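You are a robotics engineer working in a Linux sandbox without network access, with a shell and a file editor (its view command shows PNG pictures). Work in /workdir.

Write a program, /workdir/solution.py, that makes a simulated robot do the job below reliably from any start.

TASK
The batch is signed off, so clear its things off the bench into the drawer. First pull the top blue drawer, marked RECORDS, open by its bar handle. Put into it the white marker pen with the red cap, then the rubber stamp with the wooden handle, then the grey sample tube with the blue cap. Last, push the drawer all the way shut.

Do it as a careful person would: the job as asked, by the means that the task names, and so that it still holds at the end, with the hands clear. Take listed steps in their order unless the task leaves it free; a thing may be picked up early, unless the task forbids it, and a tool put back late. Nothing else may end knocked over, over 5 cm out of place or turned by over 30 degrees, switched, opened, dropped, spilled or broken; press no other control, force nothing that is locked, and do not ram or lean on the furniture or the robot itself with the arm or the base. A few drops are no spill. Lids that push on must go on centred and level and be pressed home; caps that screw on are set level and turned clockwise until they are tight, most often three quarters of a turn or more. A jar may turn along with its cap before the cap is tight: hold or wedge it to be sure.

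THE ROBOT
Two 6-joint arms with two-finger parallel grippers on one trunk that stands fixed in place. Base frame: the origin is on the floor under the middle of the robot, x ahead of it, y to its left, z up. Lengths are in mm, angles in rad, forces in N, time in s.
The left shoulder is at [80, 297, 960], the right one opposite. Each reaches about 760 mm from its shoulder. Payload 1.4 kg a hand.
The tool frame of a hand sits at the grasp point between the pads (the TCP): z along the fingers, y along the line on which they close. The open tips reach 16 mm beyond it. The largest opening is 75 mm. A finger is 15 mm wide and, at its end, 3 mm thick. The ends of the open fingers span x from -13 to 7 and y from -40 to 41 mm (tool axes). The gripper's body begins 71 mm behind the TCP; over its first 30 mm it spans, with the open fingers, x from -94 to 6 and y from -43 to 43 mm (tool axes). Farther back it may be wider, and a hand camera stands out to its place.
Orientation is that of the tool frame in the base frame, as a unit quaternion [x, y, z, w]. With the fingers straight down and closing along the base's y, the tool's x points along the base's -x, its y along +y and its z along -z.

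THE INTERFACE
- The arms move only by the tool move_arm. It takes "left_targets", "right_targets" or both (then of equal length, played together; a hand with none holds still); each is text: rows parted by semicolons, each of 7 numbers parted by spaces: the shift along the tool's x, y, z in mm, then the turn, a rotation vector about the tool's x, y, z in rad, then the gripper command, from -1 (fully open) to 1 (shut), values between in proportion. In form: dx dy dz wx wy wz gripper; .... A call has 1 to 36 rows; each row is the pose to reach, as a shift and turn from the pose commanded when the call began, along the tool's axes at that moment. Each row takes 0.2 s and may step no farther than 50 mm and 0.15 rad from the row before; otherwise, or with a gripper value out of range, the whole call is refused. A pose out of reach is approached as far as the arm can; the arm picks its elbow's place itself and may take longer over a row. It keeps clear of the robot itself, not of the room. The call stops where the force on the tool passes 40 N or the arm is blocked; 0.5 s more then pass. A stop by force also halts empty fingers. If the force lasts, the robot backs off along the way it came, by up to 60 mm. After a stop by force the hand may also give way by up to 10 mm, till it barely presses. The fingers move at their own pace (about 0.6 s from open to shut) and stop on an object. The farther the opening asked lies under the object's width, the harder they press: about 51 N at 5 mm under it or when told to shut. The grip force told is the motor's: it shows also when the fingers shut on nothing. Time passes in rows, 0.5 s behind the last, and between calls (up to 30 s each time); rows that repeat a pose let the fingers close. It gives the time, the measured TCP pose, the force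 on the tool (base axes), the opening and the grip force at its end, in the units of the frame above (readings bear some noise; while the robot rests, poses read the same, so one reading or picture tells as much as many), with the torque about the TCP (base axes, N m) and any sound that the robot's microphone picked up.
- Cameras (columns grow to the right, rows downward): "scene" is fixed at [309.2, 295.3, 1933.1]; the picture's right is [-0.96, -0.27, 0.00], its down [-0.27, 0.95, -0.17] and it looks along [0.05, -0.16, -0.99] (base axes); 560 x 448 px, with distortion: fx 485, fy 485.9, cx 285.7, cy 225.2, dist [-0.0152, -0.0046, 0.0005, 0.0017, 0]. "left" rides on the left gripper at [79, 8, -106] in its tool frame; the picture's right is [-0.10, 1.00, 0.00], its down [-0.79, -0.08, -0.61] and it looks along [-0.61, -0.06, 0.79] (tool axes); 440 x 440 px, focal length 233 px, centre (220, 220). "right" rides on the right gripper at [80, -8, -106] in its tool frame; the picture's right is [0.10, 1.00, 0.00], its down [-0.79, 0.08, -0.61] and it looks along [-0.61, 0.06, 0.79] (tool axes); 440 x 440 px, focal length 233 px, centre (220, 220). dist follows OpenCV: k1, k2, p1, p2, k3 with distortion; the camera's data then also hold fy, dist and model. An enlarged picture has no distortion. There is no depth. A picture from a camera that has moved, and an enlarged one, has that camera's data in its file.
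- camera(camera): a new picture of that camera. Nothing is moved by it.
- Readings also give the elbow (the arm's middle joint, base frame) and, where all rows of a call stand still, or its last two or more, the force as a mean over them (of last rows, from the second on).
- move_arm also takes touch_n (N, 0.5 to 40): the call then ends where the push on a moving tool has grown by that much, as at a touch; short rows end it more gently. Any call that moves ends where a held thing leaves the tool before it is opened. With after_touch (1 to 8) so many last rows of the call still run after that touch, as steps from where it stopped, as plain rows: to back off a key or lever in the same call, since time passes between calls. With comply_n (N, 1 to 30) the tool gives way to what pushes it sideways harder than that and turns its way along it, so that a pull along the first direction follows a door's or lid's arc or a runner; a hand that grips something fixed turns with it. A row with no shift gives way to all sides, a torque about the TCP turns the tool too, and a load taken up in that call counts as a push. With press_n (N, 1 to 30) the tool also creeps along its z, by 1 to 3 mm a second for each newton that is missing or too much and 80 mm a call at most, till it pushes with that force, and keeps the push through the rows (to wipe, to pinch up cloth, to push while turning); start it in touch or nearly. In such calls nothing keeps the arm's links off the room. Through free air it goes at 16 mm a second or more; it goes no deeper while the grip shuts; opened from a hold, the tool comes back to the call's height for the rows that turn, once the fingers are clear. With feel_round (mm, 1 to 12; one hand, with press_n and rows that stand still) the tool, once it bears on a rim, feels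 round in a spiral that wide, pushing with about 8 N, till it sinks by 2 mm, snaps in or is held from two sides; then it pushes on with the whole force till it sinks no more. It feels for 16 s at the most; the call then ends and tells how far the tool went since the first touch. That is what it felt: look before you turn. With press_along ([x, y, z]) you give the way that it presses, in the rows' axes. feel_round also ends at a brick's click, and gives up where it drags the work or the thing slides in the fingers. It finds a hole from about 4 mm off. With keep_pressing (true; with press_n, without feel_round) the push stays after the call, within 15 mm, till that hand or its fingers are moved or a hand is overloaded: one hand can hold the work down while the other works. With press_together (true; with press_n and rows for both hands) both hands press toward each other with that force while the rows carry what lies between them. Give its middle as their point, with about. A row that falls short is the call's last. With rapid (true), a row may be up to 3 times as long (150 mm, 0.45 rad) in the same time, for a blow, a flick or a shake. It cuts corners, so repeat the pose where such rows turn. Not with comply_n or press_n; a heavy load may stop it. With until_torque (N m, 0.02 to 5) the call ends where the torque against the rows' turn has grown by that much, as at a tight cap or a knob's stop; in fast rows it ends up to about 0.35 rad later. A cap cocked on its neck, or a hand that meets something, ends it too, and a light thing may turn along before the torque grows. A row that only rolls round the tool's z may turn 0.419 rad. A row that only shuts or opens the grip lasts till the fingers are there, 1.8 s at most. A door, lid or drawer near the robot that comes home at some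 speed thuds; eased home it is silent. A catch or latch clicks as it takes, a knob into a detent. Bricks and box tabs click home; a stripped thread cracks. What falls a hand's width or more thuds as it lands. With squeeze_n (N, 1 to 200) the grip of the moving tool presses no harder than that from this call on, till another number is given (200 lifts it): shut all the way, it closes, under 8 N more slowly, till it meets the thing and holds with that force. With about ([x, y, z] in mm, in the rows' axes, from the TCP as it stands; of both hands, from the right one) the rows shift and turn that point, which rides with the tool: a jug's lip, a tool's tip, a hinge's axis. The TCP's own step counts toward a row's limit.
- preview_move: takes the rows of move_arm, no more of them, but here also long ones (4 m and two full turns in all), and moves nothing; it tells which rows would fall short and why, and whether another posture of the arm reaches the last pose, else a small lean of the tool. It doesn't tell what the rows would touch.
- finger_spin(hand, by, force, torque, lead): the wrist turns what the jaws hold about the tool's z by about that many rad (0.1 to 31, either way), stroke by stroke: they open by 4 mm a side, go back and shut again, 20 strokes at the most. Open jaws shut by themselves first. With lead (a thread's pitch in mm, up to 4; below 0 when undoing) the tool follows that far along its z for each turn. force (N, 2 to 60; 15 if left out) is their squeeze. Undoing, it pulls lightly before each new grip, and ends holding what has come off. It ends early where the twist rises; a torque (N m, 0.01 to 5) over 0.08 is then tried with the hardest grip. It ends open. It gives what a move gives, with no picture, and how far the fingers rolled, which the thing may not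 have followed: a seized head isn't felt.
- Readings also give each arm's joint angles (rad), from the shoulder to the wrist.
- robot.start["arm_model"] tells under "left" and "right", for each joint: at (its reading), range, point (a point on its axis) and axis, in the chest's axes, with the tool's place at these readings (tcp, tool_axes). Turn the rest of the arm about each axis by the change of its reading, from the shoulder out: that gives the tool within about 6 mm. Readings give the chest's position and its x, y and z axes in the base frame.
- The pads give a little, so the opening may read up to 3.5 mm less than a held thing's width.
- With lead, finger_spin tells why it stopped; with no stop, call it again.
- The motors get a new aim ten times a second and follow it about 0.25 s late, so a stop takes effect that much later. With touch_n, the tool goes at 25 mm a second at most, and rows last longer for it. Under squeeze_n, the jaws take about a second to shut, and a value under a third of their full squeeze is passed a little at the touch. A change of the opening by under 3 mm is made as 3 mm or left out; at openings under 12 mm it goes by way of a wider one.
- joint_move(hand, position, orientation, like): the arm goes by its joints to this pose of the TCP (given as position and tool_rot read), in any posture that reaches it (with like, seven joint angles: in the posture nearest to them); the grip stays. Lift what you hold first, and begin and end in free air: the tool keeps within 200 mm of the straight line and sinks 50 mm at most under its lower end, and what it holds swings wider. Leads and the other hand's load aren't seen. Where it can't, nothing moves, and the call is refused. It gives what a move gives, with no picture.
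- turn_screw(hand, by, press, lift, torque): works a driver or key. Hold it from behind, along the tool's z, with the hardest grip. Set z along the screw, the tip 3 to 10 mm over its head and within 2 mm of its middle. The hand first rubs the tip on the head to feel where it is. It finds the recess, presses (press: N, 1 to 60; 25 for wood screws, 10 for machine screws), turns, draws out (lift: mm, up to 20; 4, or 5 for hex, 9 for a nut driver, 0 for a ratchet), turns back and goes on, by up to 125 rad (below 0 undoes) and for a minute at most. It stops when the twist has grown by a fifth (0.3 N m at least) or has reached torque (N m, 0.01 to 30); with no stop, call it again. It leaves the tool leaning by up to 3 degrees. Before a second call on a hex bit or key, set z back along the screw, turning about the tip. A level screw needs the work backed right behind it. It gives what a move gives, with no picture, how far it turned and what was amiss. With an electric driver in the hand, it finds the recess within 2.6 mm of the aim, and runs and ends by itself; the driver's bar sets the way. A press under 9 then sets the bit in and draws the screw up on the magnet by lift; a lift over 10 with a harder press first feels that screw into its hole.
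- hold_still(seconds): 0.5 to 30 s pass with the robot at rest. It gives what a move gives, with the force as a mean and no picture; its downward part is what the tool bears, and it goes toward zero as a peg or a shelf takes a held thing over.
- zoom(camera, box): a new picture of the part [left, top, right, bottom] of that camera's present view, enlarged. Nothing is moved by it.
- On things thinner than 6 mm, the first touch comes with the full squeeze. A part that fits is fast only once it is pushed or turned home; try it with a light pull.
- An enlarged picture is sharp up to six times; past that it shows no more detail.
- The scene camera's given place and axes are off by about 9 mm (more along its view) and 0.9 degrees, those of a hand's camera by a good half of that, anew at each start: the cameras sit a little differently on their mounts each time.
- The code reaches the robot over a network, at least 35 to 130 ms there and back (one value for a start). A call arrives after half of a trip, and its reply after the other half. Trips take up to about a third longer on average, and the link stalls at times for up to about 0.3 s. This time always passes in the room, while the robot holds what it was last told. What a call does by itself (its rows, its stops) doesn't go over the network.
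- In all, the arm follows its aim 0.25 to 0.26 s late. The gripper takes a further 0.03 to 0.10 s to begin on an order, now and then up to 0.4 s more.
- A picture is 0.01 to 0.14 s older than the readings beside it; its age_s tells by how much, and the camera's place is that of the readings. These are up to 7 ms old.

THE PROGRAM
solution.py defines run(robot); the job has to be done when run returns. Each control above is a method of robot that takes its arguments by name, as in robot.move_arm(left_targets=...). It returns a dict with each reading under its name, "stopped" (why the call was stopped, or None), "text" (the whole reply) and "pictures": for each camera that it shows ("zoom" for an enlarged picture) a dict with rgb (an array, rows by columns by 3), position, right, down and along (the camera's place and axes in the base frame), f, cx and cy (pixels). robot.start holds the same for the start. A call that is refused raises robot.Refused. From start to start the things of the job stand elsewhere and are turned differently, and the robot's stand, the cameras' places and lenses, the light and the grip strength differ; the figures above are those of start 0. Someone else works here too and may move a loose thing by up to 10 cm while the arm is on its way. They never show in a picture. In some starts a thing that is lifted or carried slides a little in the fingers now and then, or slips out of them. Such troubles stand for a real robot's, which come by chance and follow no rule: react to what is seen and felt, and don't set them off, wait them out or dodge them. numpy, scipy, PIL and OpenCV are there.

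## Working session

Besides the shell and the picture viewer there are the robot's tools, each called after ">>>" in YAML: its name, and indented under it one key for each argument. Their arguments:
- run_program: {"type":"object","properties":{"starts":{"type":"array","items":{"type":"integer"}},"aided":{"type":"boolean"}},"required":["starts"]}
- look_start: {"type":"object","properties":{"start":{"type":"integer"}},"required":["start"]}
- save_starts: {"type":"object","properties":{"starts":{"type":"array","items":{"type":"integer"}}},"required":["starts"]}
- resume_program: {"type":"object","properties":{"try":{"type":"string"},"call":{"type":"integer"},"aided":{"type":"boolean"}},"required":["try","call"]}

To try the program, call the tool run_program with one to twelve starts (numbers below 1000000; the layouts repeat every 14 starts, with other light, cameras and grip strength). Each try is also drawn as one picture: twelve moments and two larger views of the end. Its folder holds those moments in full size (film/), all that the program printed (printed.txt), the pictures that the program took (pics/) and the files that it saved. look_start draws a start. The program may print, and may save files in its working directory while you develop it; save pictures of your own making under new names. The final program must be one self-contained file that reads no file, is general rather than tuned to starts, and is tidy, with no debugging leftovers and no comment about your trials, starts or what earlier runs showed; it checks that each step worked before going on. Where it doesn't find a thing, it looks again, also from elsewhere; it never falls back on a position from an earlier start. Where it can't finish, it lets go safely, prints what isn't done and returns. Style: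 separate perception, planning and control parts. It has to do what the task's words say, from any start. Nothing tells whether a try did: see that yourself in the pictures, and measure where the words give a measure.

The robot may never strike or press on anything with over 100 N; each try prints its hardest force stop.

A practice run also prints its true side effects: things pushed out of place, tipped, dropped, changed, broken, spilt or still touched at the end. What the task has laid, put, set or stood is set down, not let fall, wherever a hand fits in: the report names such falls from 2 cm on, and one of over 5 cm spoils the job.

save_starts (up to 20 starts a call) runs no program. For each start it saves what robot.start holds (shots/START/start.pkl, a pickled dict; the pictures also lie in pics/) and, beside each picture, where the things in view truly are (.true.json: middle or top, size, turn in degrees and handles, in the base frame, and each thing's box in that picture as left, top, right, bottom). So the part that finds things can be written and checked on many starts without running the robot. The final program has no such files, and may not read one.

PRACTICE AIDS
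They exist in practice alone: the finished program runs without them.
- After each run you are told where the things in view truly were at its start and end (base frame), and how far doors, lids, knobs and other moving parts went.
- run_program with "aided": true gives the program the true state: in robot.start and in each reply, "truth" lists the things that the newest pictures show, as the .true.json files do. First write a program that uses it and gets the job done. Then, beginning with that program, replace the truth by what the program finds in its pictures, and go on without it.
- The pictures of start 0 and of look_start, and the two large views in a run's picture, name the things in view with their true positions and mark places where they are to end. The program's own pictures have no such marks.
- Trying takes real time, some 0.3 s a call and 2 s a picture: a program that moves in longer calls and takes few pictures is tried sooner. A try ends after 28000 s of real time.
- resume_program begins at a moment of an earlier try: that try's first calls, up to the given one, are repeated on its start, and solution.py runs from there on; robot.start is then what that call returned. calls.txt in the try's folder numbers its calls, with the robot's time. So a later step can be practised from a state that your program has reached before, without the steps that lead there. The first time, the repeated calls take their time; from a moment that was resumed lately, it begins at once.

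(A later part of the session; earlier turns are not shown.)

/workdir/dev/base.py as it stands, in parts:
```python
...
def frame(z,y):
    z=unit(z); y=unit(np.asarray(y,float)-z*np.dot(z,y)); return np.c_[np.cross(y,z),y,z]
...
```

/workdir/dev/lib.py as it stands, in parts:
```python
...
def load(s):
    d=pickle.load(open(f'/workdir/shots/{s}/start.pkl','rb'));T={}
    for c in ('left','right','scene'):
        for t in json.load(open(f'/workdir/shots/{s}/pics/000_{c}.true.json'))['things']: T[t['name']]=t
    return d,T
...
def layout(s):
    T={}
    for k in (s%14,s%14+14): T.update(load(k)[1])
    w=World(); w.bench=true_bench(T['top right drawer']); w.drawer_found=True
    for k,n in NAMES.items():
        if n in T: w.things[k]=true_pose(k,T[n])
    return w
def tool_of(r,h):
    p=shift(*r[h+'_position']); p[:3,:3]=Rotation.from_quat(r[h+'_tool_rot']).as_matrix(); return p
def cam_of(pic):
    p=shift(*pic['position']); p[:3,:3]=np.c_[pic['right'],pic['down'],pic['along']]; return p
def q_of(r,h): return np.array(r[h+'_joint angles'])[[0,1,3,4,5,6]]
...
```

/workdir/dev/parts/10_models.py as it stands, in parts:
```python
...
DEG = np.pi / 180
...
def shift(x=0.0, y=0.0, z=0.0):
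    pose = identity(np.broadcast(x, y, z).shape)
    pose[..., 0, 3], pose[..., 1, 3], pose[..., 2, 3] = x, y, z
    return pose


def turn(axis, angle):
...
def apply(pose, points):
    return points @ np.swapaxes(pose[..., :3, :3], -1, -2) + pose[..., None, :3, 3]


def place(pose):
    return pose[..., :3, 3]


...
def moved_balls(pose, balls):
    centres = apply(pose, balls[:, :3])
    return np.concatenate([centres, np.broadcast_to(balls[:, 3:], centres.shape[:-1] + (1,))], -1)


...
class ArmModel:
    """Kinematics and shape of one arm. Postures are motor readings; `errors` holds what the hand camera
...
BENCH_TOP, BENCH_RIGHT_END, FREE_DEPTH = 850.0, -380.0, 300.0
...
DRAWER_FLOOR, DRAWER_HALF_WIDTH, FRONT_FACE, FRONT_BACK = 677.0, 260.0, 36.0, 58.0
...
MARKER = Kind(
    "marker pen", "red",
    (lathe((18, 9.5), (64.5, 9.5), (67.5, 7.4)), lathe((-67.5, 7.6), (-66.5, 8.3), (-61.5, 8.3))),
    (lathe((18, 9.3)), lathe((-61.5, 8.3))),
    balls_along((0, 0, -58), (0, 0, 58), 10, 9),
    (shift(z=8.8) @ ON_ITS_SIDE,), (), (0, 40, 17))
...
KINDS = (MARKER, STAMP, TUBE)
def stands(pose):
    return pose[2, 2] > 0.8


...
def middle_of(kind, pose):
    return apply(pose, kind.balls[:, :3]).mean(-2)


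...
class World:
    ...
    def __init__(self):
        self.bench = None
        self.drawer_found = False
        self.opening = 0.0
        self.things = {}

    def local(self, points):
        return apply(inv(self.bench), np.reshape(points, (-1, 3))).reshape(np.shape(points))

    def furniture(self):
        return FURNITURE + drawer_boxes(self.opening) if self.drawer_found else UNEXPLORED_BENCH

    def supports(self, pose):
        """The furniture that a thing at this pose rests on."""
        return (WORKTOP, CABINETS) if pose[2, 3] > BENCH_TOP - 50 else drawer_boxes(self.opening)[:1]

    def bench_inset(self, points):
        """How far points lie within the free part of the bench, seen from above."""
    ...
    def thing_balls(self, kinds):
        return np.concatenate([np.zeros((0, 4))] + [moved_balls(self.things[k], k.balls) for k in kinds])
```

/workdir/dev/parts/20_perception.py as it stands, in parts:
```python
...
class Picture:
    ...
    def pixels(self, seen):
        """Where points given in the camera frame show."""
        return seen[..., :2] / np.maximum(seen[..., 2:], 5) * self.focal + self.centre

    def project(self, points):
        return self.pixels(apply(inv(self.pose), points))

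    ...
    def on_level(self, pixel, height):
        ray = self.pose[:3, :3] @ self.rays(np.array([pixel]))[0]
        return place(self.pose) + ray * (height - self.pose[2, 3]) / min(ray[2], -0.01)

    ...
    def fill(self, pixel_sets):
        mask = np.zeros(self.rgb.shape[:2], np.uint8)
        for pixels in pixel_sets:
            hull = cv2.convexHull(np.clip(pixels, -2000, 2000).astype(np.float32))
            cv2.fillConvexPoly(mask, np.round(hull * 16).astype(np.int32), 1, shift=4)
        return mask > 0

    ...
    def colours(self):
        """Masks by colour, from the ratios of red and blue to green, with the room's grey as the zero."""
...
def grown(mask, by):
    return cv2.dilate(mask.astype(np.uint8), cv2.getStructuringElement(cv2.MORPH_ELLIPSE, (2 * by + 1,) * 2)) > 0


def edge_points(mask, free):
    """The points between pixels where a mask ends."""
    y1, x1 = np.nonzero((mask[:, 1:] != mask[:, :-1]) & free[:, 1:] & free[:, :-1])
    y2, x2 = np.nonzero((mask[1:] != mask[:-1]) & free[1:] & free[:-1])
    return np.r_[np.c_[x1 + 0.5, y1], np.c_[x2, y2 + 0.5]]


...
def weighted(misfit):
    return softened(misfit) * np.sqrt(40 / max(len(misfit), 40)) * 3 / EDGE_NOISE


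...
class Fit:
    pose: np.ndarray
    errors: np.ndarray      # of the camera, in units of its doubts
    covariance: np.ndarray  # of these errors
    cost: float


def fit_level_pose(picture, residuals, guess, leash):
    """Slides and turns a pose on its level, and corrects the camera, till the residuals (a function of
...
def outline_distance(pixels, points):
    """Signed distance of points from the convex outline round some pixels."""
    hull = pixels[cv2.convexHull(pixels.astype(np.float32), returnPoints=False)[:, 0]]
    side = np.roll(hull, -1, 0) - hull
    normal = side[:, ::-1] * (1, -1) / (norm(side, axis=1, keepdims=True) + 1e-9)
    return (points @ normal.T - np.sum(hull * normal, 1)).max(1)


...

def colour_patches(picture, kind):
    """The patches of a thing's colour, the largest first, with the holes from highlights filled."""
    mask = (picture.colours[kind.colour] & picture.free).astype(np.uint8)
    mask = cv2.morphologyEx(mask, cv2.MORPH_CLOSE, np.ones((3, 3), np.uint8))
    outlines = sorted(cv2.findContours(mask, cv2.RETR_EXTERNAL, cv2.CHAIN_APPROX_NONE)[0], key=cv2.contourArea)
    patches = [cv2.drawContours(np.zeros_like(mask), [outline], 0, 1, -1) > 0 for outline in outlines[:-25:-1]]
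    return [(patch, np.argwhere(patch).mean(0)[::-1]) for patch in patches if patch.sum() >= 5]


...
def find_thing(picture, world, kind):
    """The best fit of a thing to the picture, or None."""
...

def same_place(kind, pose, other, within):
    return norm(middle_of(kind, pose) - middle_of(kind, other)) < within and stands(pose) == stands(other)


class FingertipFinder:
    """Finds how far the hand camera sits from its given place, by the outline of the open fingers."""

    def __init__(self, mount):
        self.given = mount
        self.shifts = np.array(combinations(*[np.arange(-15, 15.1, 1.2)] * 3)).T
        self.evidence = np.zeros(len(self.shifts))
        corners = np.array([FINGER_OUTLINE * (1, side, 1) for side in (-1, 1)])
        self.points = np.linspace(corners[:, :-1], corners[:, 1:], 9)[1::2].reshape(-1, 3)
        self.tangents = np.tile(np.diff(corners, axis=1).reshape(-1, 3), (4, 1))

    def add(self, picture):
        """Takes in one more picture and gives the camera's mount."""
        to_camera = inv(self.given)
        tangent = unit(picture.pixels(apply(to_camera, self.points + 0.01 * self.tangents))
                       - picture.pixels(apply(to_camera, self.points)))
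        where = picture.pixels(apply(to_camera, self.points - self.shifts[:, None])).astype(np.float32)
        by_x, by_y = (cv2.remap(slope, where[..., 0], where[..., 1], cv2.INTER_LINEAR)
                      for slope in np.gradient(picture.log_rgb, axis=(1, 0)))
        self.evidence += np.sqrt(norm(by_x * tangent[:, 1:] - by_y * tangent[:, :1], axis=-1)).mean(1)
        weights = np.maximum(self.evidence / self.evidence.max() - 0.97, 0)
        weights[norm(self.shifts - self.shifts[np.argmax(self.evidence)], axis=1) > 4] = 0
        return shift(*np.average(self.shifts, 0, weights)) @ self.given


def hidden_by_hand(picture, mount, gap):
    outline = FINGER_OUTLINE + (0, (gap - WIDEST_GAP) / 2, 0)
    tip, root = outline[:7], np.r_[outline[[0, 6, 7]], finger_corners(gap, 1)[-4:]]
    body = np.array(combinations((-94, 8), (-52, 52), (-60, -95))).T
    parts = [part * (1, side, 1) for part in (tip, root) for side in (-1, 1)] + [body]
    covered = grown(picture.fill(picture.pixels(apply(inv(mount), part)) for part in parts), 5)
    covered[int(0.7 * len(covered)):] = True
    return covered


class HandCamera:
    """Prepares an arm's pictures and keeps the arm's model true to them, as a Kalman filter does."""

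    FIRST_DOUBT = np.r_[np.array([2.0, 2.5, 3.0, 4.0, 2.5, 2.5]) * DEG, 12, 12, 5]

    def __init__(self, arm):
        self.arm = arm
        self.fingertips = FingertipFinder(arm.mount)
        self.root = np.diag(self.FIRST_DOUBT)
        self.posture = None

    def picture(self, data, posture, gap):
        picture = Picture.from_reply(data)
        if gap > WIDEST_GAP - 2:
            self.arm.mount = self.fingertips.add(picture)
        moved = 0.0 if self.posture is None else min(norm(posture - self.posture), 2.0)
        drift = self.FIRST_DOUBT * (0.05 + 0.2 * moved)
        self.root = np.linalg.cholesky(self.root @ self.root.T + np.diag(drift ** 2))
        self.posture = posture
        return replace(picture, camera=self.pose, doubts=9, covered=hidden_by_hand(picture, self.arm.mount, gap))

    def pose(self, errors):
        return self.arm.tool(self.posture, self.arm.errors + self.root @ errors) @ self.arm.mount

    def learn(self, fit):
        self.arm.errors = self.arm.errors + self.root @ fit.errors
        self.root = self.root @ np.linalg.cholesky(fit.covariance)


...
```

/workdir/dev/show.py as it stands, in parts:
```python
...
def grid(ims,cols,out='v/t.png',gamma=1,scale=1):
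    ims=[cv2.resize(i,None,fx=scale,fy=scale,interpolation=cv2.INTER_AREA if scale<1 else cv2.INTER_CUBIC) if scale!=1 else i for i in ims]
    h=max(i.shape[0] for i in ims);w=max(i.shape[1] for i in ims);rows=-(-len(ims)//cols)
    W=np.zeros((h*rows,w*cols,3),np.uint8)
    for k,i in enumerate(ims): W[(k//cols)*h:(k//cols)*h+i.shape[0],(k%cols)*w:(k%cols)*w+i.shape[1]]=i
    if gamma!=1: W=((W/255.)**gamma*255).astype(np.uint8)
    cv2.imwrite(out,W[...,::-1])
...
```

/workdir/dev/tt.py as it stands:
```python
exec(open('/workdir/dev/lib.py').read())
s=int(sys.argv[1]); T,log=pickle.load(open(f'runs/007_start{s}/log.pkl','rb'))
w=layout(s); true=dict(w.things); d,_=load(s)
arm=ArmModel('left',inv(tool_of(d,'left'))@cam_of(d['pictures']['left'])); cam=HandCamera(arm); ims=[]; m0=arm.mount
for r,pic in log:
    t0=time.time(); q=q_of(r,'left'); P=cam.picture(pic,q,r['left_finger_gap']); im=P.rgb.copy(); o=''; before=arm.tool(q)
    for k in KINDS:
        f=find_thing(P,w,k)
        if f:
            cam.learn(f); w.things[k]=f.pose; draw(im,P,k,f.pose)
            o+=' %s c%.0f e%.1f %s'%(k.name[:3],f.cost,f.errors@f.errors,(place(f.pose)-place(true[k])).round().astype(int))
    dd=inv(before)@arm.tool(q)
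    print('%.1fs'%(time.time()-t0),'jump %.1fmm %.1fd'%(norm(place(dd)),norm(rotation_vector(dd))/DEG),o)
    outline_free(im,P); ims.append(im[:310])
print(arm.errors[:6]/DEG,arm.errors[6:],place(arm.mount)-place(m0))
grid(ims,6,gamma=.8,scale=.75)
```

View /workdir/v/t.png

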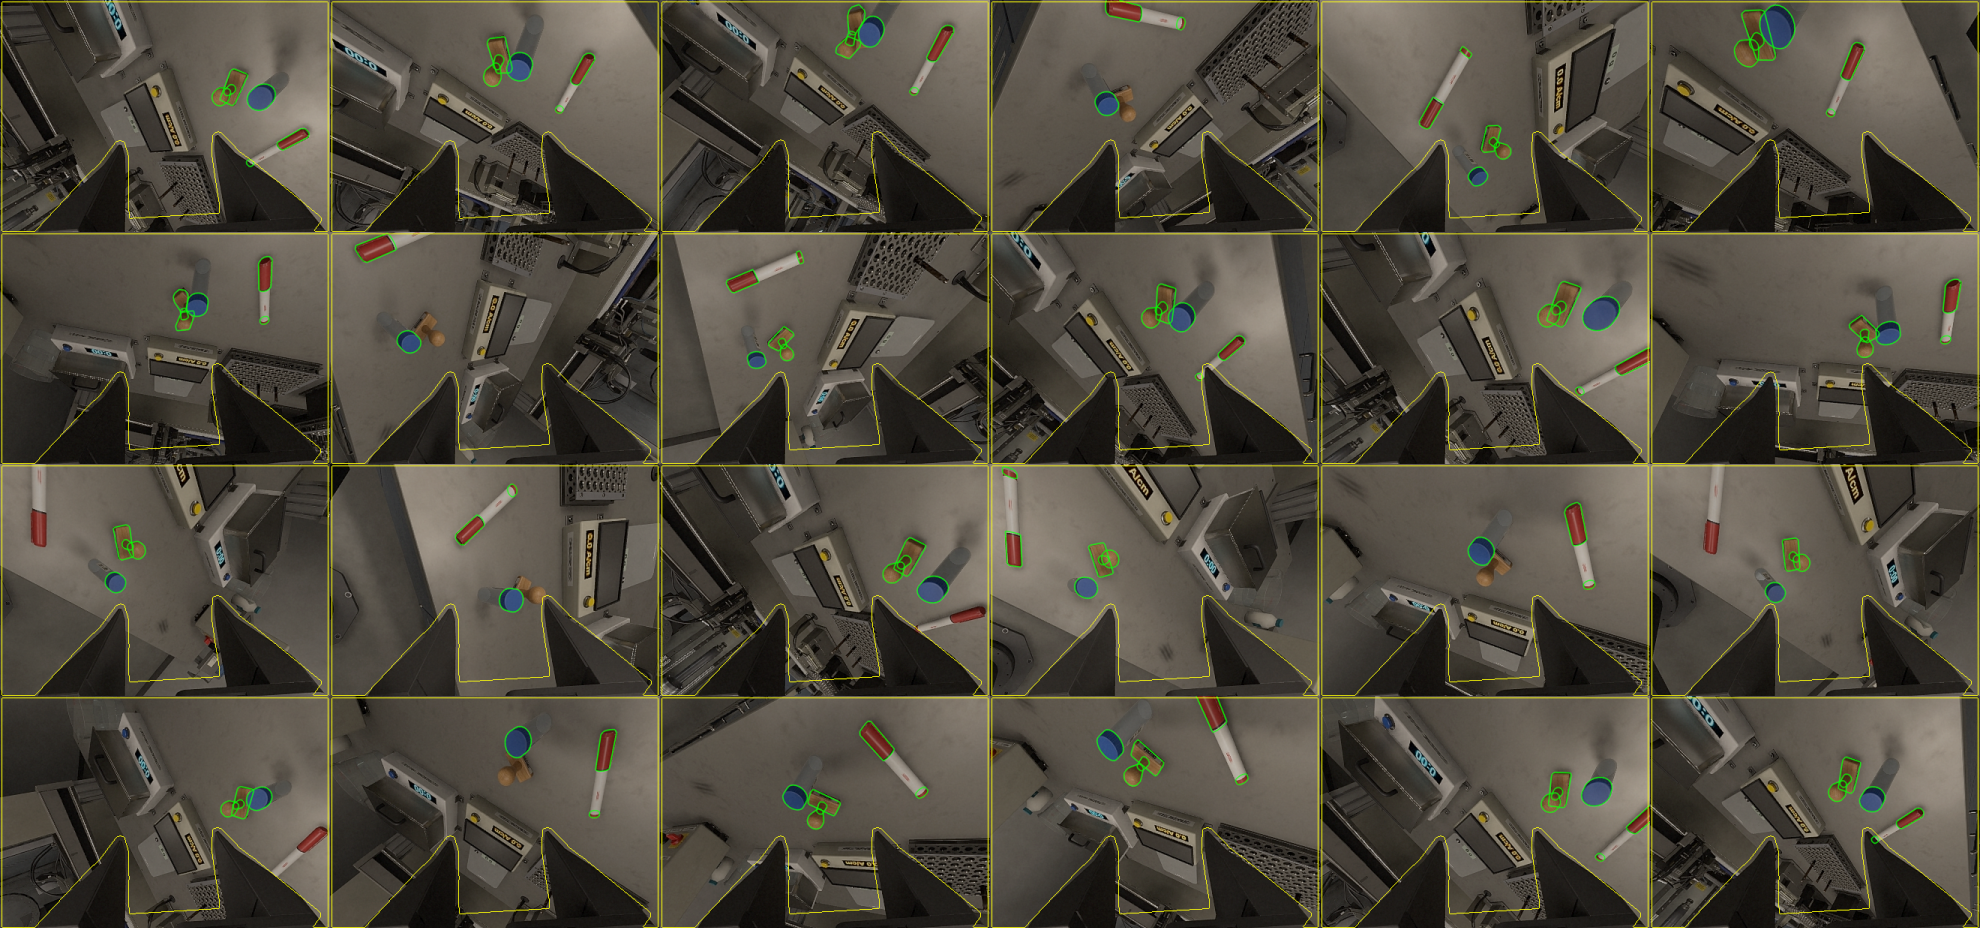

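```bash
cd /workdir; python3 - <<'EOF'
p='/workdir/dev/parts/20_perception.py'
s=open(p).read()
a=s.index("def colour_patches"); b=s.index("class FingertipFinder")
s=s[:a]+'''def same_place(kind, pose, other, within):
    return norm(middle_of(kind, pose) - middle_of(kind, other)) < within and stands(pose) == stands(other)


class ThingFinder:
    """Finds one thing in one picture, by fitting its outline to the patches of its colour."""

    def __init__(self, picture, world, kind):
        self.picture, self.world, self.kind = picture, world, kind
        self.known = world.things.get(kind)
        mask = (picture.colours[kind.colour] & picture.free).astype(np.uint8)
        mask = cv2.morphologyEx(mask, cv2.MORPH_CLOSE, np.ones((3, 3), np.uint8))
        outlines = sorted(cv2.findContours(mask, cv2.RETR_EXTERNAL, cv2.CHAIN_APPROX_NONE)[0], key=cv2.contourArea)
        patches = [cv2.drawContours(np.zeros_like(mask), [outline], 0, 1, -1) > 0 for outline in outlines[:-25:-1]]
        self.patches = [(patch, np.argwhere(patch).mean(0)[::-1]) for patch in patches if patch.sum() >= 5]
        behind_others = np.zeros_like(mask)
        for *centre, radius in moved_balls(inv(picture.pose), world.thing_balls(set(world.things) - {kind})):
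            if centre[2] > 40:
                pixel = picture.pixels(np.array(centre)).astype(int).tolist()
                cv2.circle(behind_others, pixel, int((radius + 4) * picture.focal[0] / centre[2]), 1, -1)
        self.free = picture.free & ((mask > 0) | (behind_others == 0))

    def find(self):
        """The Fit, or None. The place where the thing was last is tried first."""
        if self.known is not None:
            fit, quality = self.try_known_place()
            if quality > 0.85:
                return fit
        results = [self.refine(*trial) for patch in self.patches[:5] for trial in self.trials(*patch)]
        fit, quality = max(results, key=lambda result: result[1], default=(None, 0))
        return fit if quality > 0.75 else None

    def outlines(self, seen):
        return [self.picture.pixels(apply(seen, part)) for part in self.kind.parts]

    def misfit(self, edges, seen):
        """How far each edge point is from the outline, with the thing at a pose in the camera frame."""
        misfit = np.min([outline_distance(pixels, edges) for pixels in self.outlines(seen)], 0)
        for rim in self.kind.rims:
            to_rim = outline_distance(self.picture.pixels(apply(seen, rim)), edges)
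            misfit = np.where(abs(to_rim) < abs(misfit), to_rim, misfit)
        return misfit

    def edges(self, mask):
        edges = edge_points(mask, self.free)
        return edges[::len(edges) // 200 + 1]

    def try_known_place(self):
        near = grown(self.picture.fill(self.outlines(inv(self.picture.pose) @ self.known)), 18)
        mask = np.any([np.zeros_like(near)] + [patch for patch, _ in self.patches if (patch & near).any()], 0)
        fit, quality = self.refine(self.known, mask)
        return fit, quality if fit and same_place(self.kind, fit.pose, self.known, 45) else 0.0

    def rest_poses(self, patch, pixel):
        """For each way to rest, on the bench or in the drawer, that might give this patch: poses all round."""
        picture, world = self.picture, self.world
        coloured = np.concatenate(self.kind.parts[:1] if self.kind is MARKER else self.kind.parts)
        for level, inset in ((BENCH_TOP, world.bench_inset), (DRAWER_FLOOR, world.drawer_inset)):
            for rest in self.kind.rests if level == BENCH_TOP or world.opening else ():
                middle = apply(rest, coloured).mean(0)
                spot = picture.on_level(pixel, level + middle[2])
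                poses = shift(*spot[:2], level) @ turn(Z, np.arange(24) * 15 * DEG) @ shift(*-middle[:2]) @ rest
                area = picture.fill(self.outlines(inv(picture.pose) @ poses[0])).sum()
                if inset(spot) > (-70 if picture.doubts else -25) and 0.3 < patch.sum() / max(area, 1) < 2.2:
                    yield poses

    def trials(self, patch, pixel):
        """The likeliest first guesses for a patch, each with the mask that it should explain."""
        trials = []
        for poses in self.rest_poses(patch, pixel):
            reach = 0.6 * np.ptp(self.picture.project(apply(poses, self.kind.balls[:, :3])), axis=(0, 1)).max()
            mask = np.any([patch] + [other for other, there in self.patches if len(self.kind.parts) > 1
                                     and other.sum() < patch.sum() and norm(there - pixel) < reach], 0)
            edges = self.edges(mask)
            if len(edges):
                costs = [np.mean(abs(self.misfit(edges, seen))) for seen in inv(self.picture.pose) @ poses]
                trials.append((min(costs), poses[np.argmin(costs)], mask))
        return [trial[1:] for trial in sorted(trials, key=lambda trial: trial[0])[:3]]

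    def refine(self, guess, mask):
        """The Fit from a first guess, and its quality (1 at best)."""
        picture, edges = self.picture, self.edges(mask)
        if len(edges) < 25:
            return None, 0.0

        def fit_from(start, leash):
            return fit_level_pose(picture, lambda seen: weighted(self.misfit(edges, seen)), start, (leash, leash, 1))

        fit = fit_from(guess, 60)
        fitting = abs(self.misfit(edges, inv(picture.camera(fit.errors)) @ fit.pose)) < 4
        if fitting.mean() < 0.6:
            return None, 0.0
        edges = edges[fitting]
        fit = fit_from(fit.pose, 60)
        anchor = self.world.anchors.get(self.kind)
        if picture.doubts and anchor is not None and same_place(self.kind, fit.pose, anchor, 70):
            unmoved = fit_from(shift(*place(anchor) - place(fit.pose)) @ fit.pose, 4)
            fit = replace(unmoved, anchored=True) if unmoved.cost < fit.cost + 7 else fit
        if self.world.inset(middle_of(self.kind, fit.pose)) < -20:
            return None, 0.0
        fallen = self.kind.standing_grip and not stands(fit.pose)
        return fit, self.overlap(mask, inv(picture.camera(fit.errors)) @ fit.pose) - fit.cost / 250 - 0.05 * bool(fallen)

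    def overlap(self, mask, seen):
        """How well the mask and the thing's coloured parts cover each other, where the picture shows them."""
        outlines = self.outlines(seen)
        parts = [self.picture.fill([pixels]) & self.free for pixels in outlines]
        whole = sum(cv2.contourArea(cv2.convexHull(pixels.astype(np.float32))) for pixels in outlines)
        missing = any(part.sum() > 12 and (part & grown(mask, 1)).sum() < 0.25 * part.sum() for part in parts)
        if missing or sum(part.sum() for part in parts) < 0.45 * whole:
            return 0.0
        model = np.any(parts, 0)
        core = ~grown(~model, 1)
        return 1 - ((core & ~mask).sum() + (mask & ~grown(model, 1)).sum()) / max(core.sum(), 1)


'''+s[b:]
s=s.replace("    cost: float\n","    cost: float\n    anchored: bool = False  # the thing is where it was first seen\n")
s=s.replace("drift = self.FIRST_DOUBT * (0.05 + 0.2 * moved)","drift = self.FIRST_DOUBT * (0.07 + 0.25 * moved)")
open(p,'w').write(s)
p='/workdir/dev/parts/10_models.py'
s=open(p).read()
s=s.replace("""        self.things = {}

""","""        self.things = {}
        self.anchors = {}  # where each thing was first seen since it last moved

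    def put(self, kind, pose, anchored=False):
        self.things[kind] = pose
        if not anchored:
            self.anchors[kind] = pose

    def forget(self, kind):
        self.things.pop(kind, None)
        self.anchors.pop(kind, None)

""")
open(p,'w').write(s)
p='/workdir/dev/tt.py'
s=open(p).read()
s=s.replace("f=find_thing(P,w,k)","f=ThingFinder(P,w,k).find()").replace("w.things[k]=f.pose","w.put(k,f.pose,f.anchored)").replace("for k in KINDS","for k in KINDS[::-1]").replace("true=dict(w.things);","true=dict(w.things); w.anchors=dict(true);").replace("k.name[:3],","k.name[:3]+('' if f.anchored else '!'),")
open(p,'w').write(s)
EOF
python3 dev/tt.py 4; python3 dev/tt.py 2; python3 dev/tt.py 0
```

```text
0.5s jump 24.6mm 5.1d  sam c2 e1.1 [0 0 0] rub c8 e1.1 [1 0 0] mar c4 e0.9 [-1  3  0]
0.5s jump 7.7mm 1.7d  sam! c2 e1.5 [-7 -2  0] rub c14 e1.7 [-1 -1  0] mar c5 e1.0 [0 2 0]
0.7s jump 2.2mm 0.7d  sam c5 e1.1 [-7 -5  0] rub c15 e3.7 [-3 -2  0] mar c5 e0.1 [0 1 0]
0.5s jump 5.7mm 0.8d  sam c2 e0.6 [-6 -2  0] rub c14 e1.6 [-3 -2  0] mar c7 e0.4 [-1  0  0]
0.6s jump 8.7mm 1.0d  sam c4 e0.7 [-7 -2  0] rub c13 e2.5 [-3 -1  0] mar c4 e0.2 [ 0 -1  0]
0.7s jump 8.0mm 0.8d  sam c8 e1.3 [-9 -1  0] rub c15 e9.4 [-5 -1  0] mar c10 e3.8 [0 1 0]
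0.5s jump 6.8mm 0.9d  sam c4 e0.6 [-9 -1  0] rub c11 e3.0 [-3  0  0] mar c7 e0.8 [0 0 0]
0.5s jump 5.6mm 0.5d  sam c2 e0.5 [-6 -2  0] rub c15 e0.9 [-2 -1  0] mar c6 e1.4 [-1 -1  0]
0.5s jump 8.8mm 0.2d  sam c2 e0.9 [-6 -3  0] rub c10 e0.4 [-2 -1  0] mar c5 e0.7 [-2 -2  0]
0.5s jump 8.5mm 1.1d  sam c5 e0.8 [-8 -1  0] rub c12 e4.3 [-3  0  0] mar c7 e1.7 [1 0 0]
0.4s jump 7.4mm 0.8d  sam c6 e5.5 [-3  0  0] rub c5 e0.4 [0 1 0] mar c7 e1.3 [ 0 -1  0]
0.5s jump 5.5mm 1.3d  sam c2 e0.4 [-7 -1  0] rub c13 e1.0 [-3 -1  0] mar c7 e0.1 [-1  1  0]
0.5s jump 8.6mm 1.5d  sam c4 e0.5 [-8 -2  0] rub c9 e2.7 [-3 -2  0] mar c7 e0.6 [-1 -1  0]
0.7s jump 8.4mm 0.8d  sam c3 e0.7 [-6 -1  0] rub c11 e0.8 [-3 -2  0] mar c7 e0.8 [0 2 0]
0.5s jump 3.1mm 1.4d  sam c6 e0.5 [-7 -2  0] rub c8 e3.0 [-4  0  0]
0.6s jump 4.9mm 1.2d  sam c4 e0.3 [-7 -2  0] rub c10 e5.9 [-2 -1  0] mar c9 e1.7 [0 0 0]
1.0s jump 6.3mm 0.8d  sam c4 e0.8 [-8 -2  0] rub c19 e3.3 [-4 -1  0] mar c6 e0.8 [1 1 0]
0.5s jump 4.4mm 0.5d  sam c4 e0.1 [-7 -2  0] rub c8 e2.2 [-3 -2  0] mar c6 e0.5 [-1 -1  0]
0.6s jump 10.7mm 1.0d  sam c3 e1.1 [-6 -1  0] rub c8 e1.1 [-3 -1  0]
1.0s jump 9.4mm 0.4d  sam c7 e3.7 [-8 -2  0] rub c12 e3.8 [-4 -1  0] mar c7 e0.7 [1 0 0]
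1.1s jump 6.2mm 0.4d  sam c2 e1.5 [-4 -2  0] mar c5 e0.0 [-1  0  0]
1.2s jump 5.8mm 1.0d  sam c3 e1.3 [-4 -3  0] rub c6 e1.2 [-4 -2  0] mar c5 e1.3 [ 0 -2  0]
0.5s jump 5.5mm 0.9d  sam c6 e0.3 [-7 -2  0] rub c9 e2.5 [-3  0  0] mar c4 e0.9 [-1  0  0]
0.4s jump 8.9mm 0.8d  sam c4 e1.8 [-6  1  0] rub c6 e1.0 [-2  0  0] mar c3 e0.4 [0 2 0]
[ 2.39 -0.57  0.32 -3.36 -0.29  6.24] [-21.91  14.26   2.08] [-7.8  -3.   -1.13]
1.2s jump 8.6mm 1.7d  sam c1 e0.4 [0 0 0] rub c5 e0.7 [-1  0  0] mar c4 e0.4 [0 0 0]
0.9s jump 3.2mm 0.3d  sam c2 e0.2 [ 1 -1  0] rub c6 e0.4 [-1  0  0]
0.4s jump 6.7mm 0.6d  sam c2 e0.5 [-1  1  0] rub c3 e0.4 [-1  1  0] mar c3 e0.2 [0 2 0]
0.5s jump 4.7mm 0.8d  sam c6 e2.6 [-3 -1  0] rub c4 e1.0 [-1  0  0] mar c7 e1.0 [-1  2  0]
0.6s jump 6.7mm 1.9d  sam c2 e0.1 [0 0 0] rub c6 e0.7 [0 0 0] mar c4 e0.7 [ 0 -1  0]
0.6s jump 6.3mm 0.7d  sam c2 e0.3 [0 0 0] rub c5 e0.5 [-1  0  0] mar c8 e2.3 [0 0 0]
0.5s jump 13.0mm 0.7d  sam c4 e0.9 [0 0 0] rub c3 e1.1 [0 1 0] mar c7 e0.3 [0 2 0]
0.5s jump 7.2mm 1.0d  sam c2 e0.2 [0 0 0] rub c4 e0.6 [-1 -1  0] mar c4 e0.3 [-1 -1  0]
0.5s jump 5.0mm 0.8d  sam c1 e0.2 [0 0 0] rub c4 e0.3 [-1  1  0] mar c7 e0.2 [-1  0  0]
0.5s jump 4.5mm 0.7d  sam c2 e0.2 [0 1 0] rub c6 e0.3 [-1  1  0] mar c5 e0.6 [-1 -1  0]
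0.5s jump 3.7mm 0.9d  sam c2 e0.0 [0 0 0] rub c7 e0.8 [0 0 0] mar c4 e0.1 [0 0 0]
0.5s jump 0.5mm 1.3d  sam c2 e0.2 [0 0 0] rub c4 e0.3 [-2  0  0] mar c6 e0.7 [ 0 -1  0]
0.4s jump 1.9mm 0.4d  sam c2 e0.4 [0 0 0] rub c5 e0.1 [-1  0  0] mar c3 e0.1 [ 0 -1  0]
0.4s jump 1.3mm 0.6d  sam c2 e0.3 [0 0 0] rub c4 e0.4 [0 0 0] mar c3 e0.4 [ 0 -1  0]
0.6s jump 4.8mm 1.1d  sam c3 e0.3 [-1  0  0] rub c5 e0.3 [-1  1  0] mar c8 e1.2 [2 0 0]
0.5s jump 6.9mm 2.1d  sam c2 e1.3 [ 1 -1  0] rub c7 e2.1 [-1  2  0] mar c7 e1.7 [-2  2  0]
0.6s jump 5.8mm 1.9d  sam c2 e0.7 [-1  0  0] rub c4 e0.5 [-1  0  0] mar c5 e0.6 [-1  0  0]
0.5s jump 2.4mm 0.6d  sam c2 e0.2 [0 0 0] rub c5 e0.2 [-2  0  0] mar c5 e0.2 [-1 -1  0]
0.5s jump 7.6mm 1.6d  sam c2 e0.9 [1 0 0] rub c6 e0.7 [-1  1  0] mar c5 e0.7 [-1  2  0]
0.5s jump 6.7mm 0.8d  sam c2 e0.3 [-1  0  0] rub c3 e0.3 [-1  1  0] mar c4 e0.5 [-1  0  0]
0.6s jump 3.9mm 0.5d  sam c2 e0.3 [-1  1  0] rub c2 e0.2 [-1  1  0]
0.5s jump 5.6mm 0.5d  sam c2 e0.1 [0 0 0] rub c5 e0.3 [0 1 0] mar c7 e2.1 [-1  2  0]
0.5s jump 1.6mm 0.6d  sam c2 e0.2 [-1 -1  0] rub c5 e0.2 [-1  0  0] mar c5 e1.4 [0 1 0]
0.5s jump 2.9mm 0.6d  sam c2 e0.1 [0 0 0] rub c3 e0.3 [0 1 0] mar c6 e0.3 [0 2 0]
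[ 1.71 -0.22 -2.04  0.25  0.3   1.13] [-8.89  7.87 -3.12] [ 3.73 -1.8   3.61]
0.8s jump 8.7mm 2.0d  sam c3 e0.8 [0 0 0] rub c11 e4.4 [1 1 0] mar c9 e0.5 [ 0 -3  0]
1.3s jump 22.2mm 9.4d  sam! c4 e3.6 [-96 -27  14] mar! c10 e12.2 [-69  19   0]
1.1s jump 14.5mm 3.0d  sam c14 e8.4 [-95 -26  14]
1.0s jump 29.7mm 3.8d  sam c9 e8.3 [-99 -26  14]
1.2s jump 39.8mm 3.6d  sam! c5 e0.3 [  5 137  14] mar c9 e6.8 [-71  22   0]
0.6s jump 61.9mm 7.9d  sam! c5 e5.5 [ 31 -36   0] rub c14 e10.0 [ 2 -3  0] mar c3 e0.3 [-68  18   0]
0.5s jump 17.8mm 1.9d  sam c6 e6.6 [ 30 -33   0] rub! c6 e0.5 [ 13 -26   0] mar c11 e6.3 [-62  16   0]
0.7s jump 4.5mm 1.0d  sam c3 e1.3 [ 30 -34   0] rub c10 e2.1 [ 11 -27   0]
0.4s jump 3.8mm 0.3d  sam c2 e0.1 [ 30 -36   0] rub c8 e0.4 [ 12 -28   0] mar! c3 e0.4 [-51   8   0]
0.6s jump 6.0mm 1.0d  sam c2 e0.7 [ 30 -35   0] rub c10 e0.8 [ 11 -28   0] mar c2 e0.1 [-50   7   0]
0.5s jump 8.9mm 0.7d  sam c2 e0.3 [ 31 -36   0] rub c14 e1.2 [ 14 -29   0] mar c11 e1.8 [-49   9   0]
0.4s jump 5.9mm 0.3d  sam c1 e0.1 [ 31 -37   0] rub c11 e0.8 [ 15 -29   0] mar c3 e0.6 [-48   8   0]
0.5s jump 16.0mm 1.3d  sam c2 e0.8 [ 31 -37   0] rub c7 e0.8 [ 12 -28   0] mar c7 e0.5 [-52   9   0]
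0.5s jump 11.0mm 1.2d  sam c3 e0.9 [ 30 -36   0] rub c12 e0.4 [ 13 -28   0]
0.5s jump 14.1mm 1.8d  sam c2 e1.1 [ 32 -36   0] rub c10 e0.8 [ 12 -29   0] mar c5 e0.2 [-53  10   0]
0.4s jump 9.7mm 1.8d  sam c3 e0.7 [ 30 -36   0] rub c12 e0.8 [ 13 -29   0] mar c3 e0.2 [-50   8   0]
0.5s jump 3.2mm 0.5d  sam c2 e0.0 [ 31 -36   0] rub c8 e0.8 [ 12 -30   0] mar c5 e0.4 [-52   9   0]
0.5s jump 3.0mm 0.8d  sam c3 e0.3 [ 30 -36   0] rub c11 e0.5 [ 12 -26   0] mar c3 e0.7 [-49  10   0]
0.8s jump 5.1mm 1.3d  sam c3 e0.2 [ 30 -36   0] rub c15 e1.6 [ 14 -28   0]
0.5s jump 3.3mm 1.3d  sam c2 e0.1 [ 31 -36   0] rub c6 e0.4 [ 13 -29   0] mar c8 e1.7 [-51   9   0]
0.5s jump 0.6mm 0.4d  sam c2 e0.1 [ 31 -36   0] rub c6 e0.5 [ 12 -28   0]
0.8s jump 3.3mm 0.7d  sam c3 e0.5 [ 31 -35   0] rub c7 e0.3 [ 13 -28   0] mar c10 e1.4 [-52  10   0]
0.5s jump 2.3mm 1.6d  sam c2 e0.3 [ 31 -36   0] rub c13 e1.6 [ 13 -28   0]
0.6s jump 7.0mm 0.7d  sam c2 e0.3 [ 31 -37   0] rub c7 e0.7 [ 13 -28   0]
[ 3.39  2.33 -3.04 -2.68 -3.14 -3.23] [-4.63 10.42  8.28] [ 3.    4.2  -4.81]
```

```bash
cd /workdir; cat runs/007_start0/printed.txt | tail -15; python3 -c "
import pickle
T,log=pickle.load(open('runs/007_start0/log.pkl','rb'))
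print({k:v['centre'] for k,v in T.items()})
print([ (t['name'],t['centre']) for t in log[-1][0].get('truth',[]) if 'key' not in t['name']])
"
```

```text
33909 24
{'top right drawer': [761.0, 188.0, 702.0], 'marker pen': [375.0, 483.0, 859.0], 'rubber stamp': [497.0, 252.0, 889.0], 'short tool tube': [564.0, 431.0, 897.0], 'tube cap': [564.0, 431.0, 940.0], 'pulse key': [616.0, 510.0, 909.0]}
[('top right drawer', [761.0, 188.0, 702.0]), ('marker pen', [375.0, 483.0, 859.0]), ('rubber stamp', [497.0, 252.0, 889.0]), ('short tool tube', [564.0, 431.0, 897.0]), ('tube cap', [564.0, 431.0, 940.0])]
```

View /workdir/v/t.png

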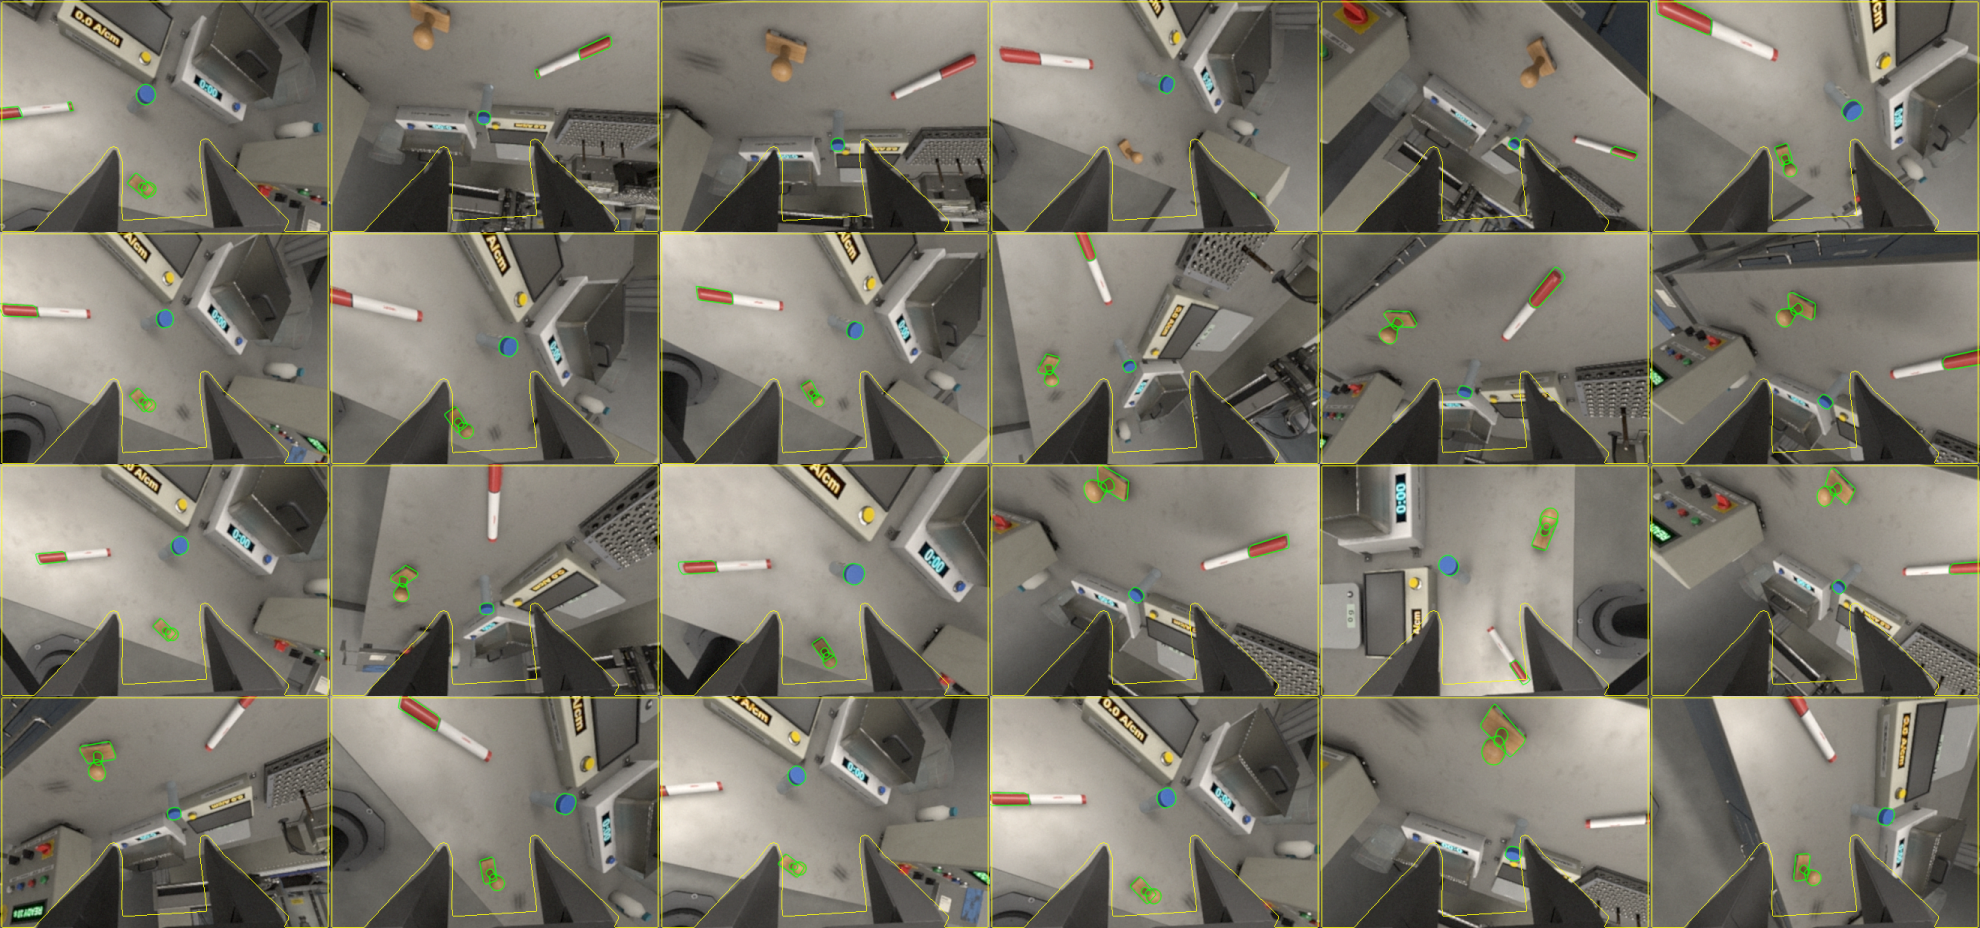

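```bash
cd /workdir; cat > dev/tt2.py <<'EOF'
exec(open('/workdir/dev/lib.py').read())
s=0; T,log=pickle.load(open(f'runs/007_start{s}/log.pkl','rb'))
w=layout(s); w.anchors=dict(w.things); d,_=load(s)
arm=ArmModel('left',inv(tool_of(d,'left'))@cam_of(d['pictures']['left'])); cam=HandCamera(arm); ims=[]
for r,pic in log[:5]:
    q=q_of(r,'left'); P=cam.picture(pic,q,r['left_finger_gap'])
    for k in KINDS[::-1]:
        F=ThingFinder(P,w,k); f,ql=F.try_known_place(); print(k.name,ql,f and (f.cost,f.errors,f.anchored))
        u=P.project(apply(w.things[k],np.concatenate(k.parts))).mean(0).astype(int).clip(40,399); im=P.rgb.copy()
        K=4; im=cv2.resize(im[u[1]-40:u[1]+40,u[0]-40:u[0]+40],None,fx=K,fy=K,interpolation=cv2.INTER_NEAREST)
        for e in edge_points(P.colours[k.colour],F.free): cv2.circle(im,tuple(((e-u+40.5)*K).astype(int)),1,(255,255,0),-1)
        for part in k.parts: cv2.polylines(im,[cv2.convexHull(((P.project(apply(w.things[k],part))-u+40.5)*K).astype(np.int32))],True,(255,0,255))
        if f and ql>.85:
            cam.learn(f); w.put(k,f.pose,f.anchored)
            for part in k.parts: cv2.polylines(im,[cv2.convexHull(((P.project(apply(f.pose,part))-u+40.5)*K).astype(np.int32))],True,(0,255,0))
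        ims.append(im)
grid(ims,6)
EOF
python3 dev/tt2.py
```

```text
sample tube 0.9183264296290663 (np.float64(3.350119500363962), array([ 0.31,  0.17,  0.13, -0.41, -0.3 ,  0.33,  0.39,  0.29, -0.1 ]), True)
rubber stamp 0.8998089299850595 (np.float64(10.67560411493029), array([-0.13, -0.38, -1.39, -0.01, -0.53,  0.03, -0.7 , -0.07,  1.23]), True)
marker pen 0.8174651660870771 (np.float64(8.888301654083739), array([ 0.02, -0.12,  0.34, -0.08,  0.11, -0.21,  0.19,  0.03, -0.54]), True)
sample tube 0.0 (np.float64(11.209562569479065), array([ 0.1 ,  1.02,  1.66,  2.26, -0.91, -0.17,  0.57, -0.01, -0.15]), False)
rubber stamp 0.8466787359060943 (np.float64(19.98824837221392), array([ 0.42, -1.06, -0.19, -0.59,  0.34, -0.05, -0.98, -0.09, -0.46]), True)
marker pen 0.938426434134092 (np.float64(2.5067935283326643), array([ 0.17, -0.07, -0.39, -0.25,  0.14, -0.09,  0.31, -0.05,  0.26]), True)
sample tube 0.9626588595783532 (np.float64(2.6812927099744304), array([ 0.07,  0.05,  0.17,  0.18,  0.15, -0.05, -0.39,  0.01, -0.07]), True)
rubber stamp 0.8457404014747567 (np.float64(18.782391533208088), array([-0.01, -0.44, -0.07, -1.19, -0.14,  0.13, -0.44,  0.03, -0.1 ]), True)
marker pen 0.918228657384731 (np.float64(6.26077760632386), array([-0.37,  0.45,  0.31, -0.55, -0.05,  0.54,  0.4 ,  0.22, -0.68]), True)
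sample tube 0.9709993291796767 (np.float64(2.5331865730053718), array([-0.1 , -0.18, -0.22,  0.1 ,  0.27, -0.04, -0.2 ,  0.12,  0.13]), True)
rubber stamp 0.9147602336675921 (np.float64(7.943604949438615), array([ 0.1 , -0.36, -0.  , -0.61, -0.25, -0.99, -0.7 ,  0.35,  0.04]), True)
marker pen 0.9125427212460085 (np.float64(3.9370112405607167), array([ 0.06,  0.11, -0.23, -0.01,  0.08, -0.36, -0.27,  0.51,  0.31]), True)
sample tube 0.92814059156853 (np.float64(5.225998604682793), array([ 0.94,  0.17, -0.05, -0.03, -0.31,  0.14, -0.84, -0.93,  0.15]), True)
rubber stamp 0.8808201756530284 (np.float64(8.534401201338795), array([-0.12,  0.27,  0.66, -0.29,  0.62,  0.02,  0.57,  0.62, -0.17]), True)
marker pen 0.8678367293275737 (np.float64(7.365141992430872), array([-0.07, -0.08,  0.08, -0.24, -0.13,  0.4 ,  0.39,  0.22, -0.36]), True)
```

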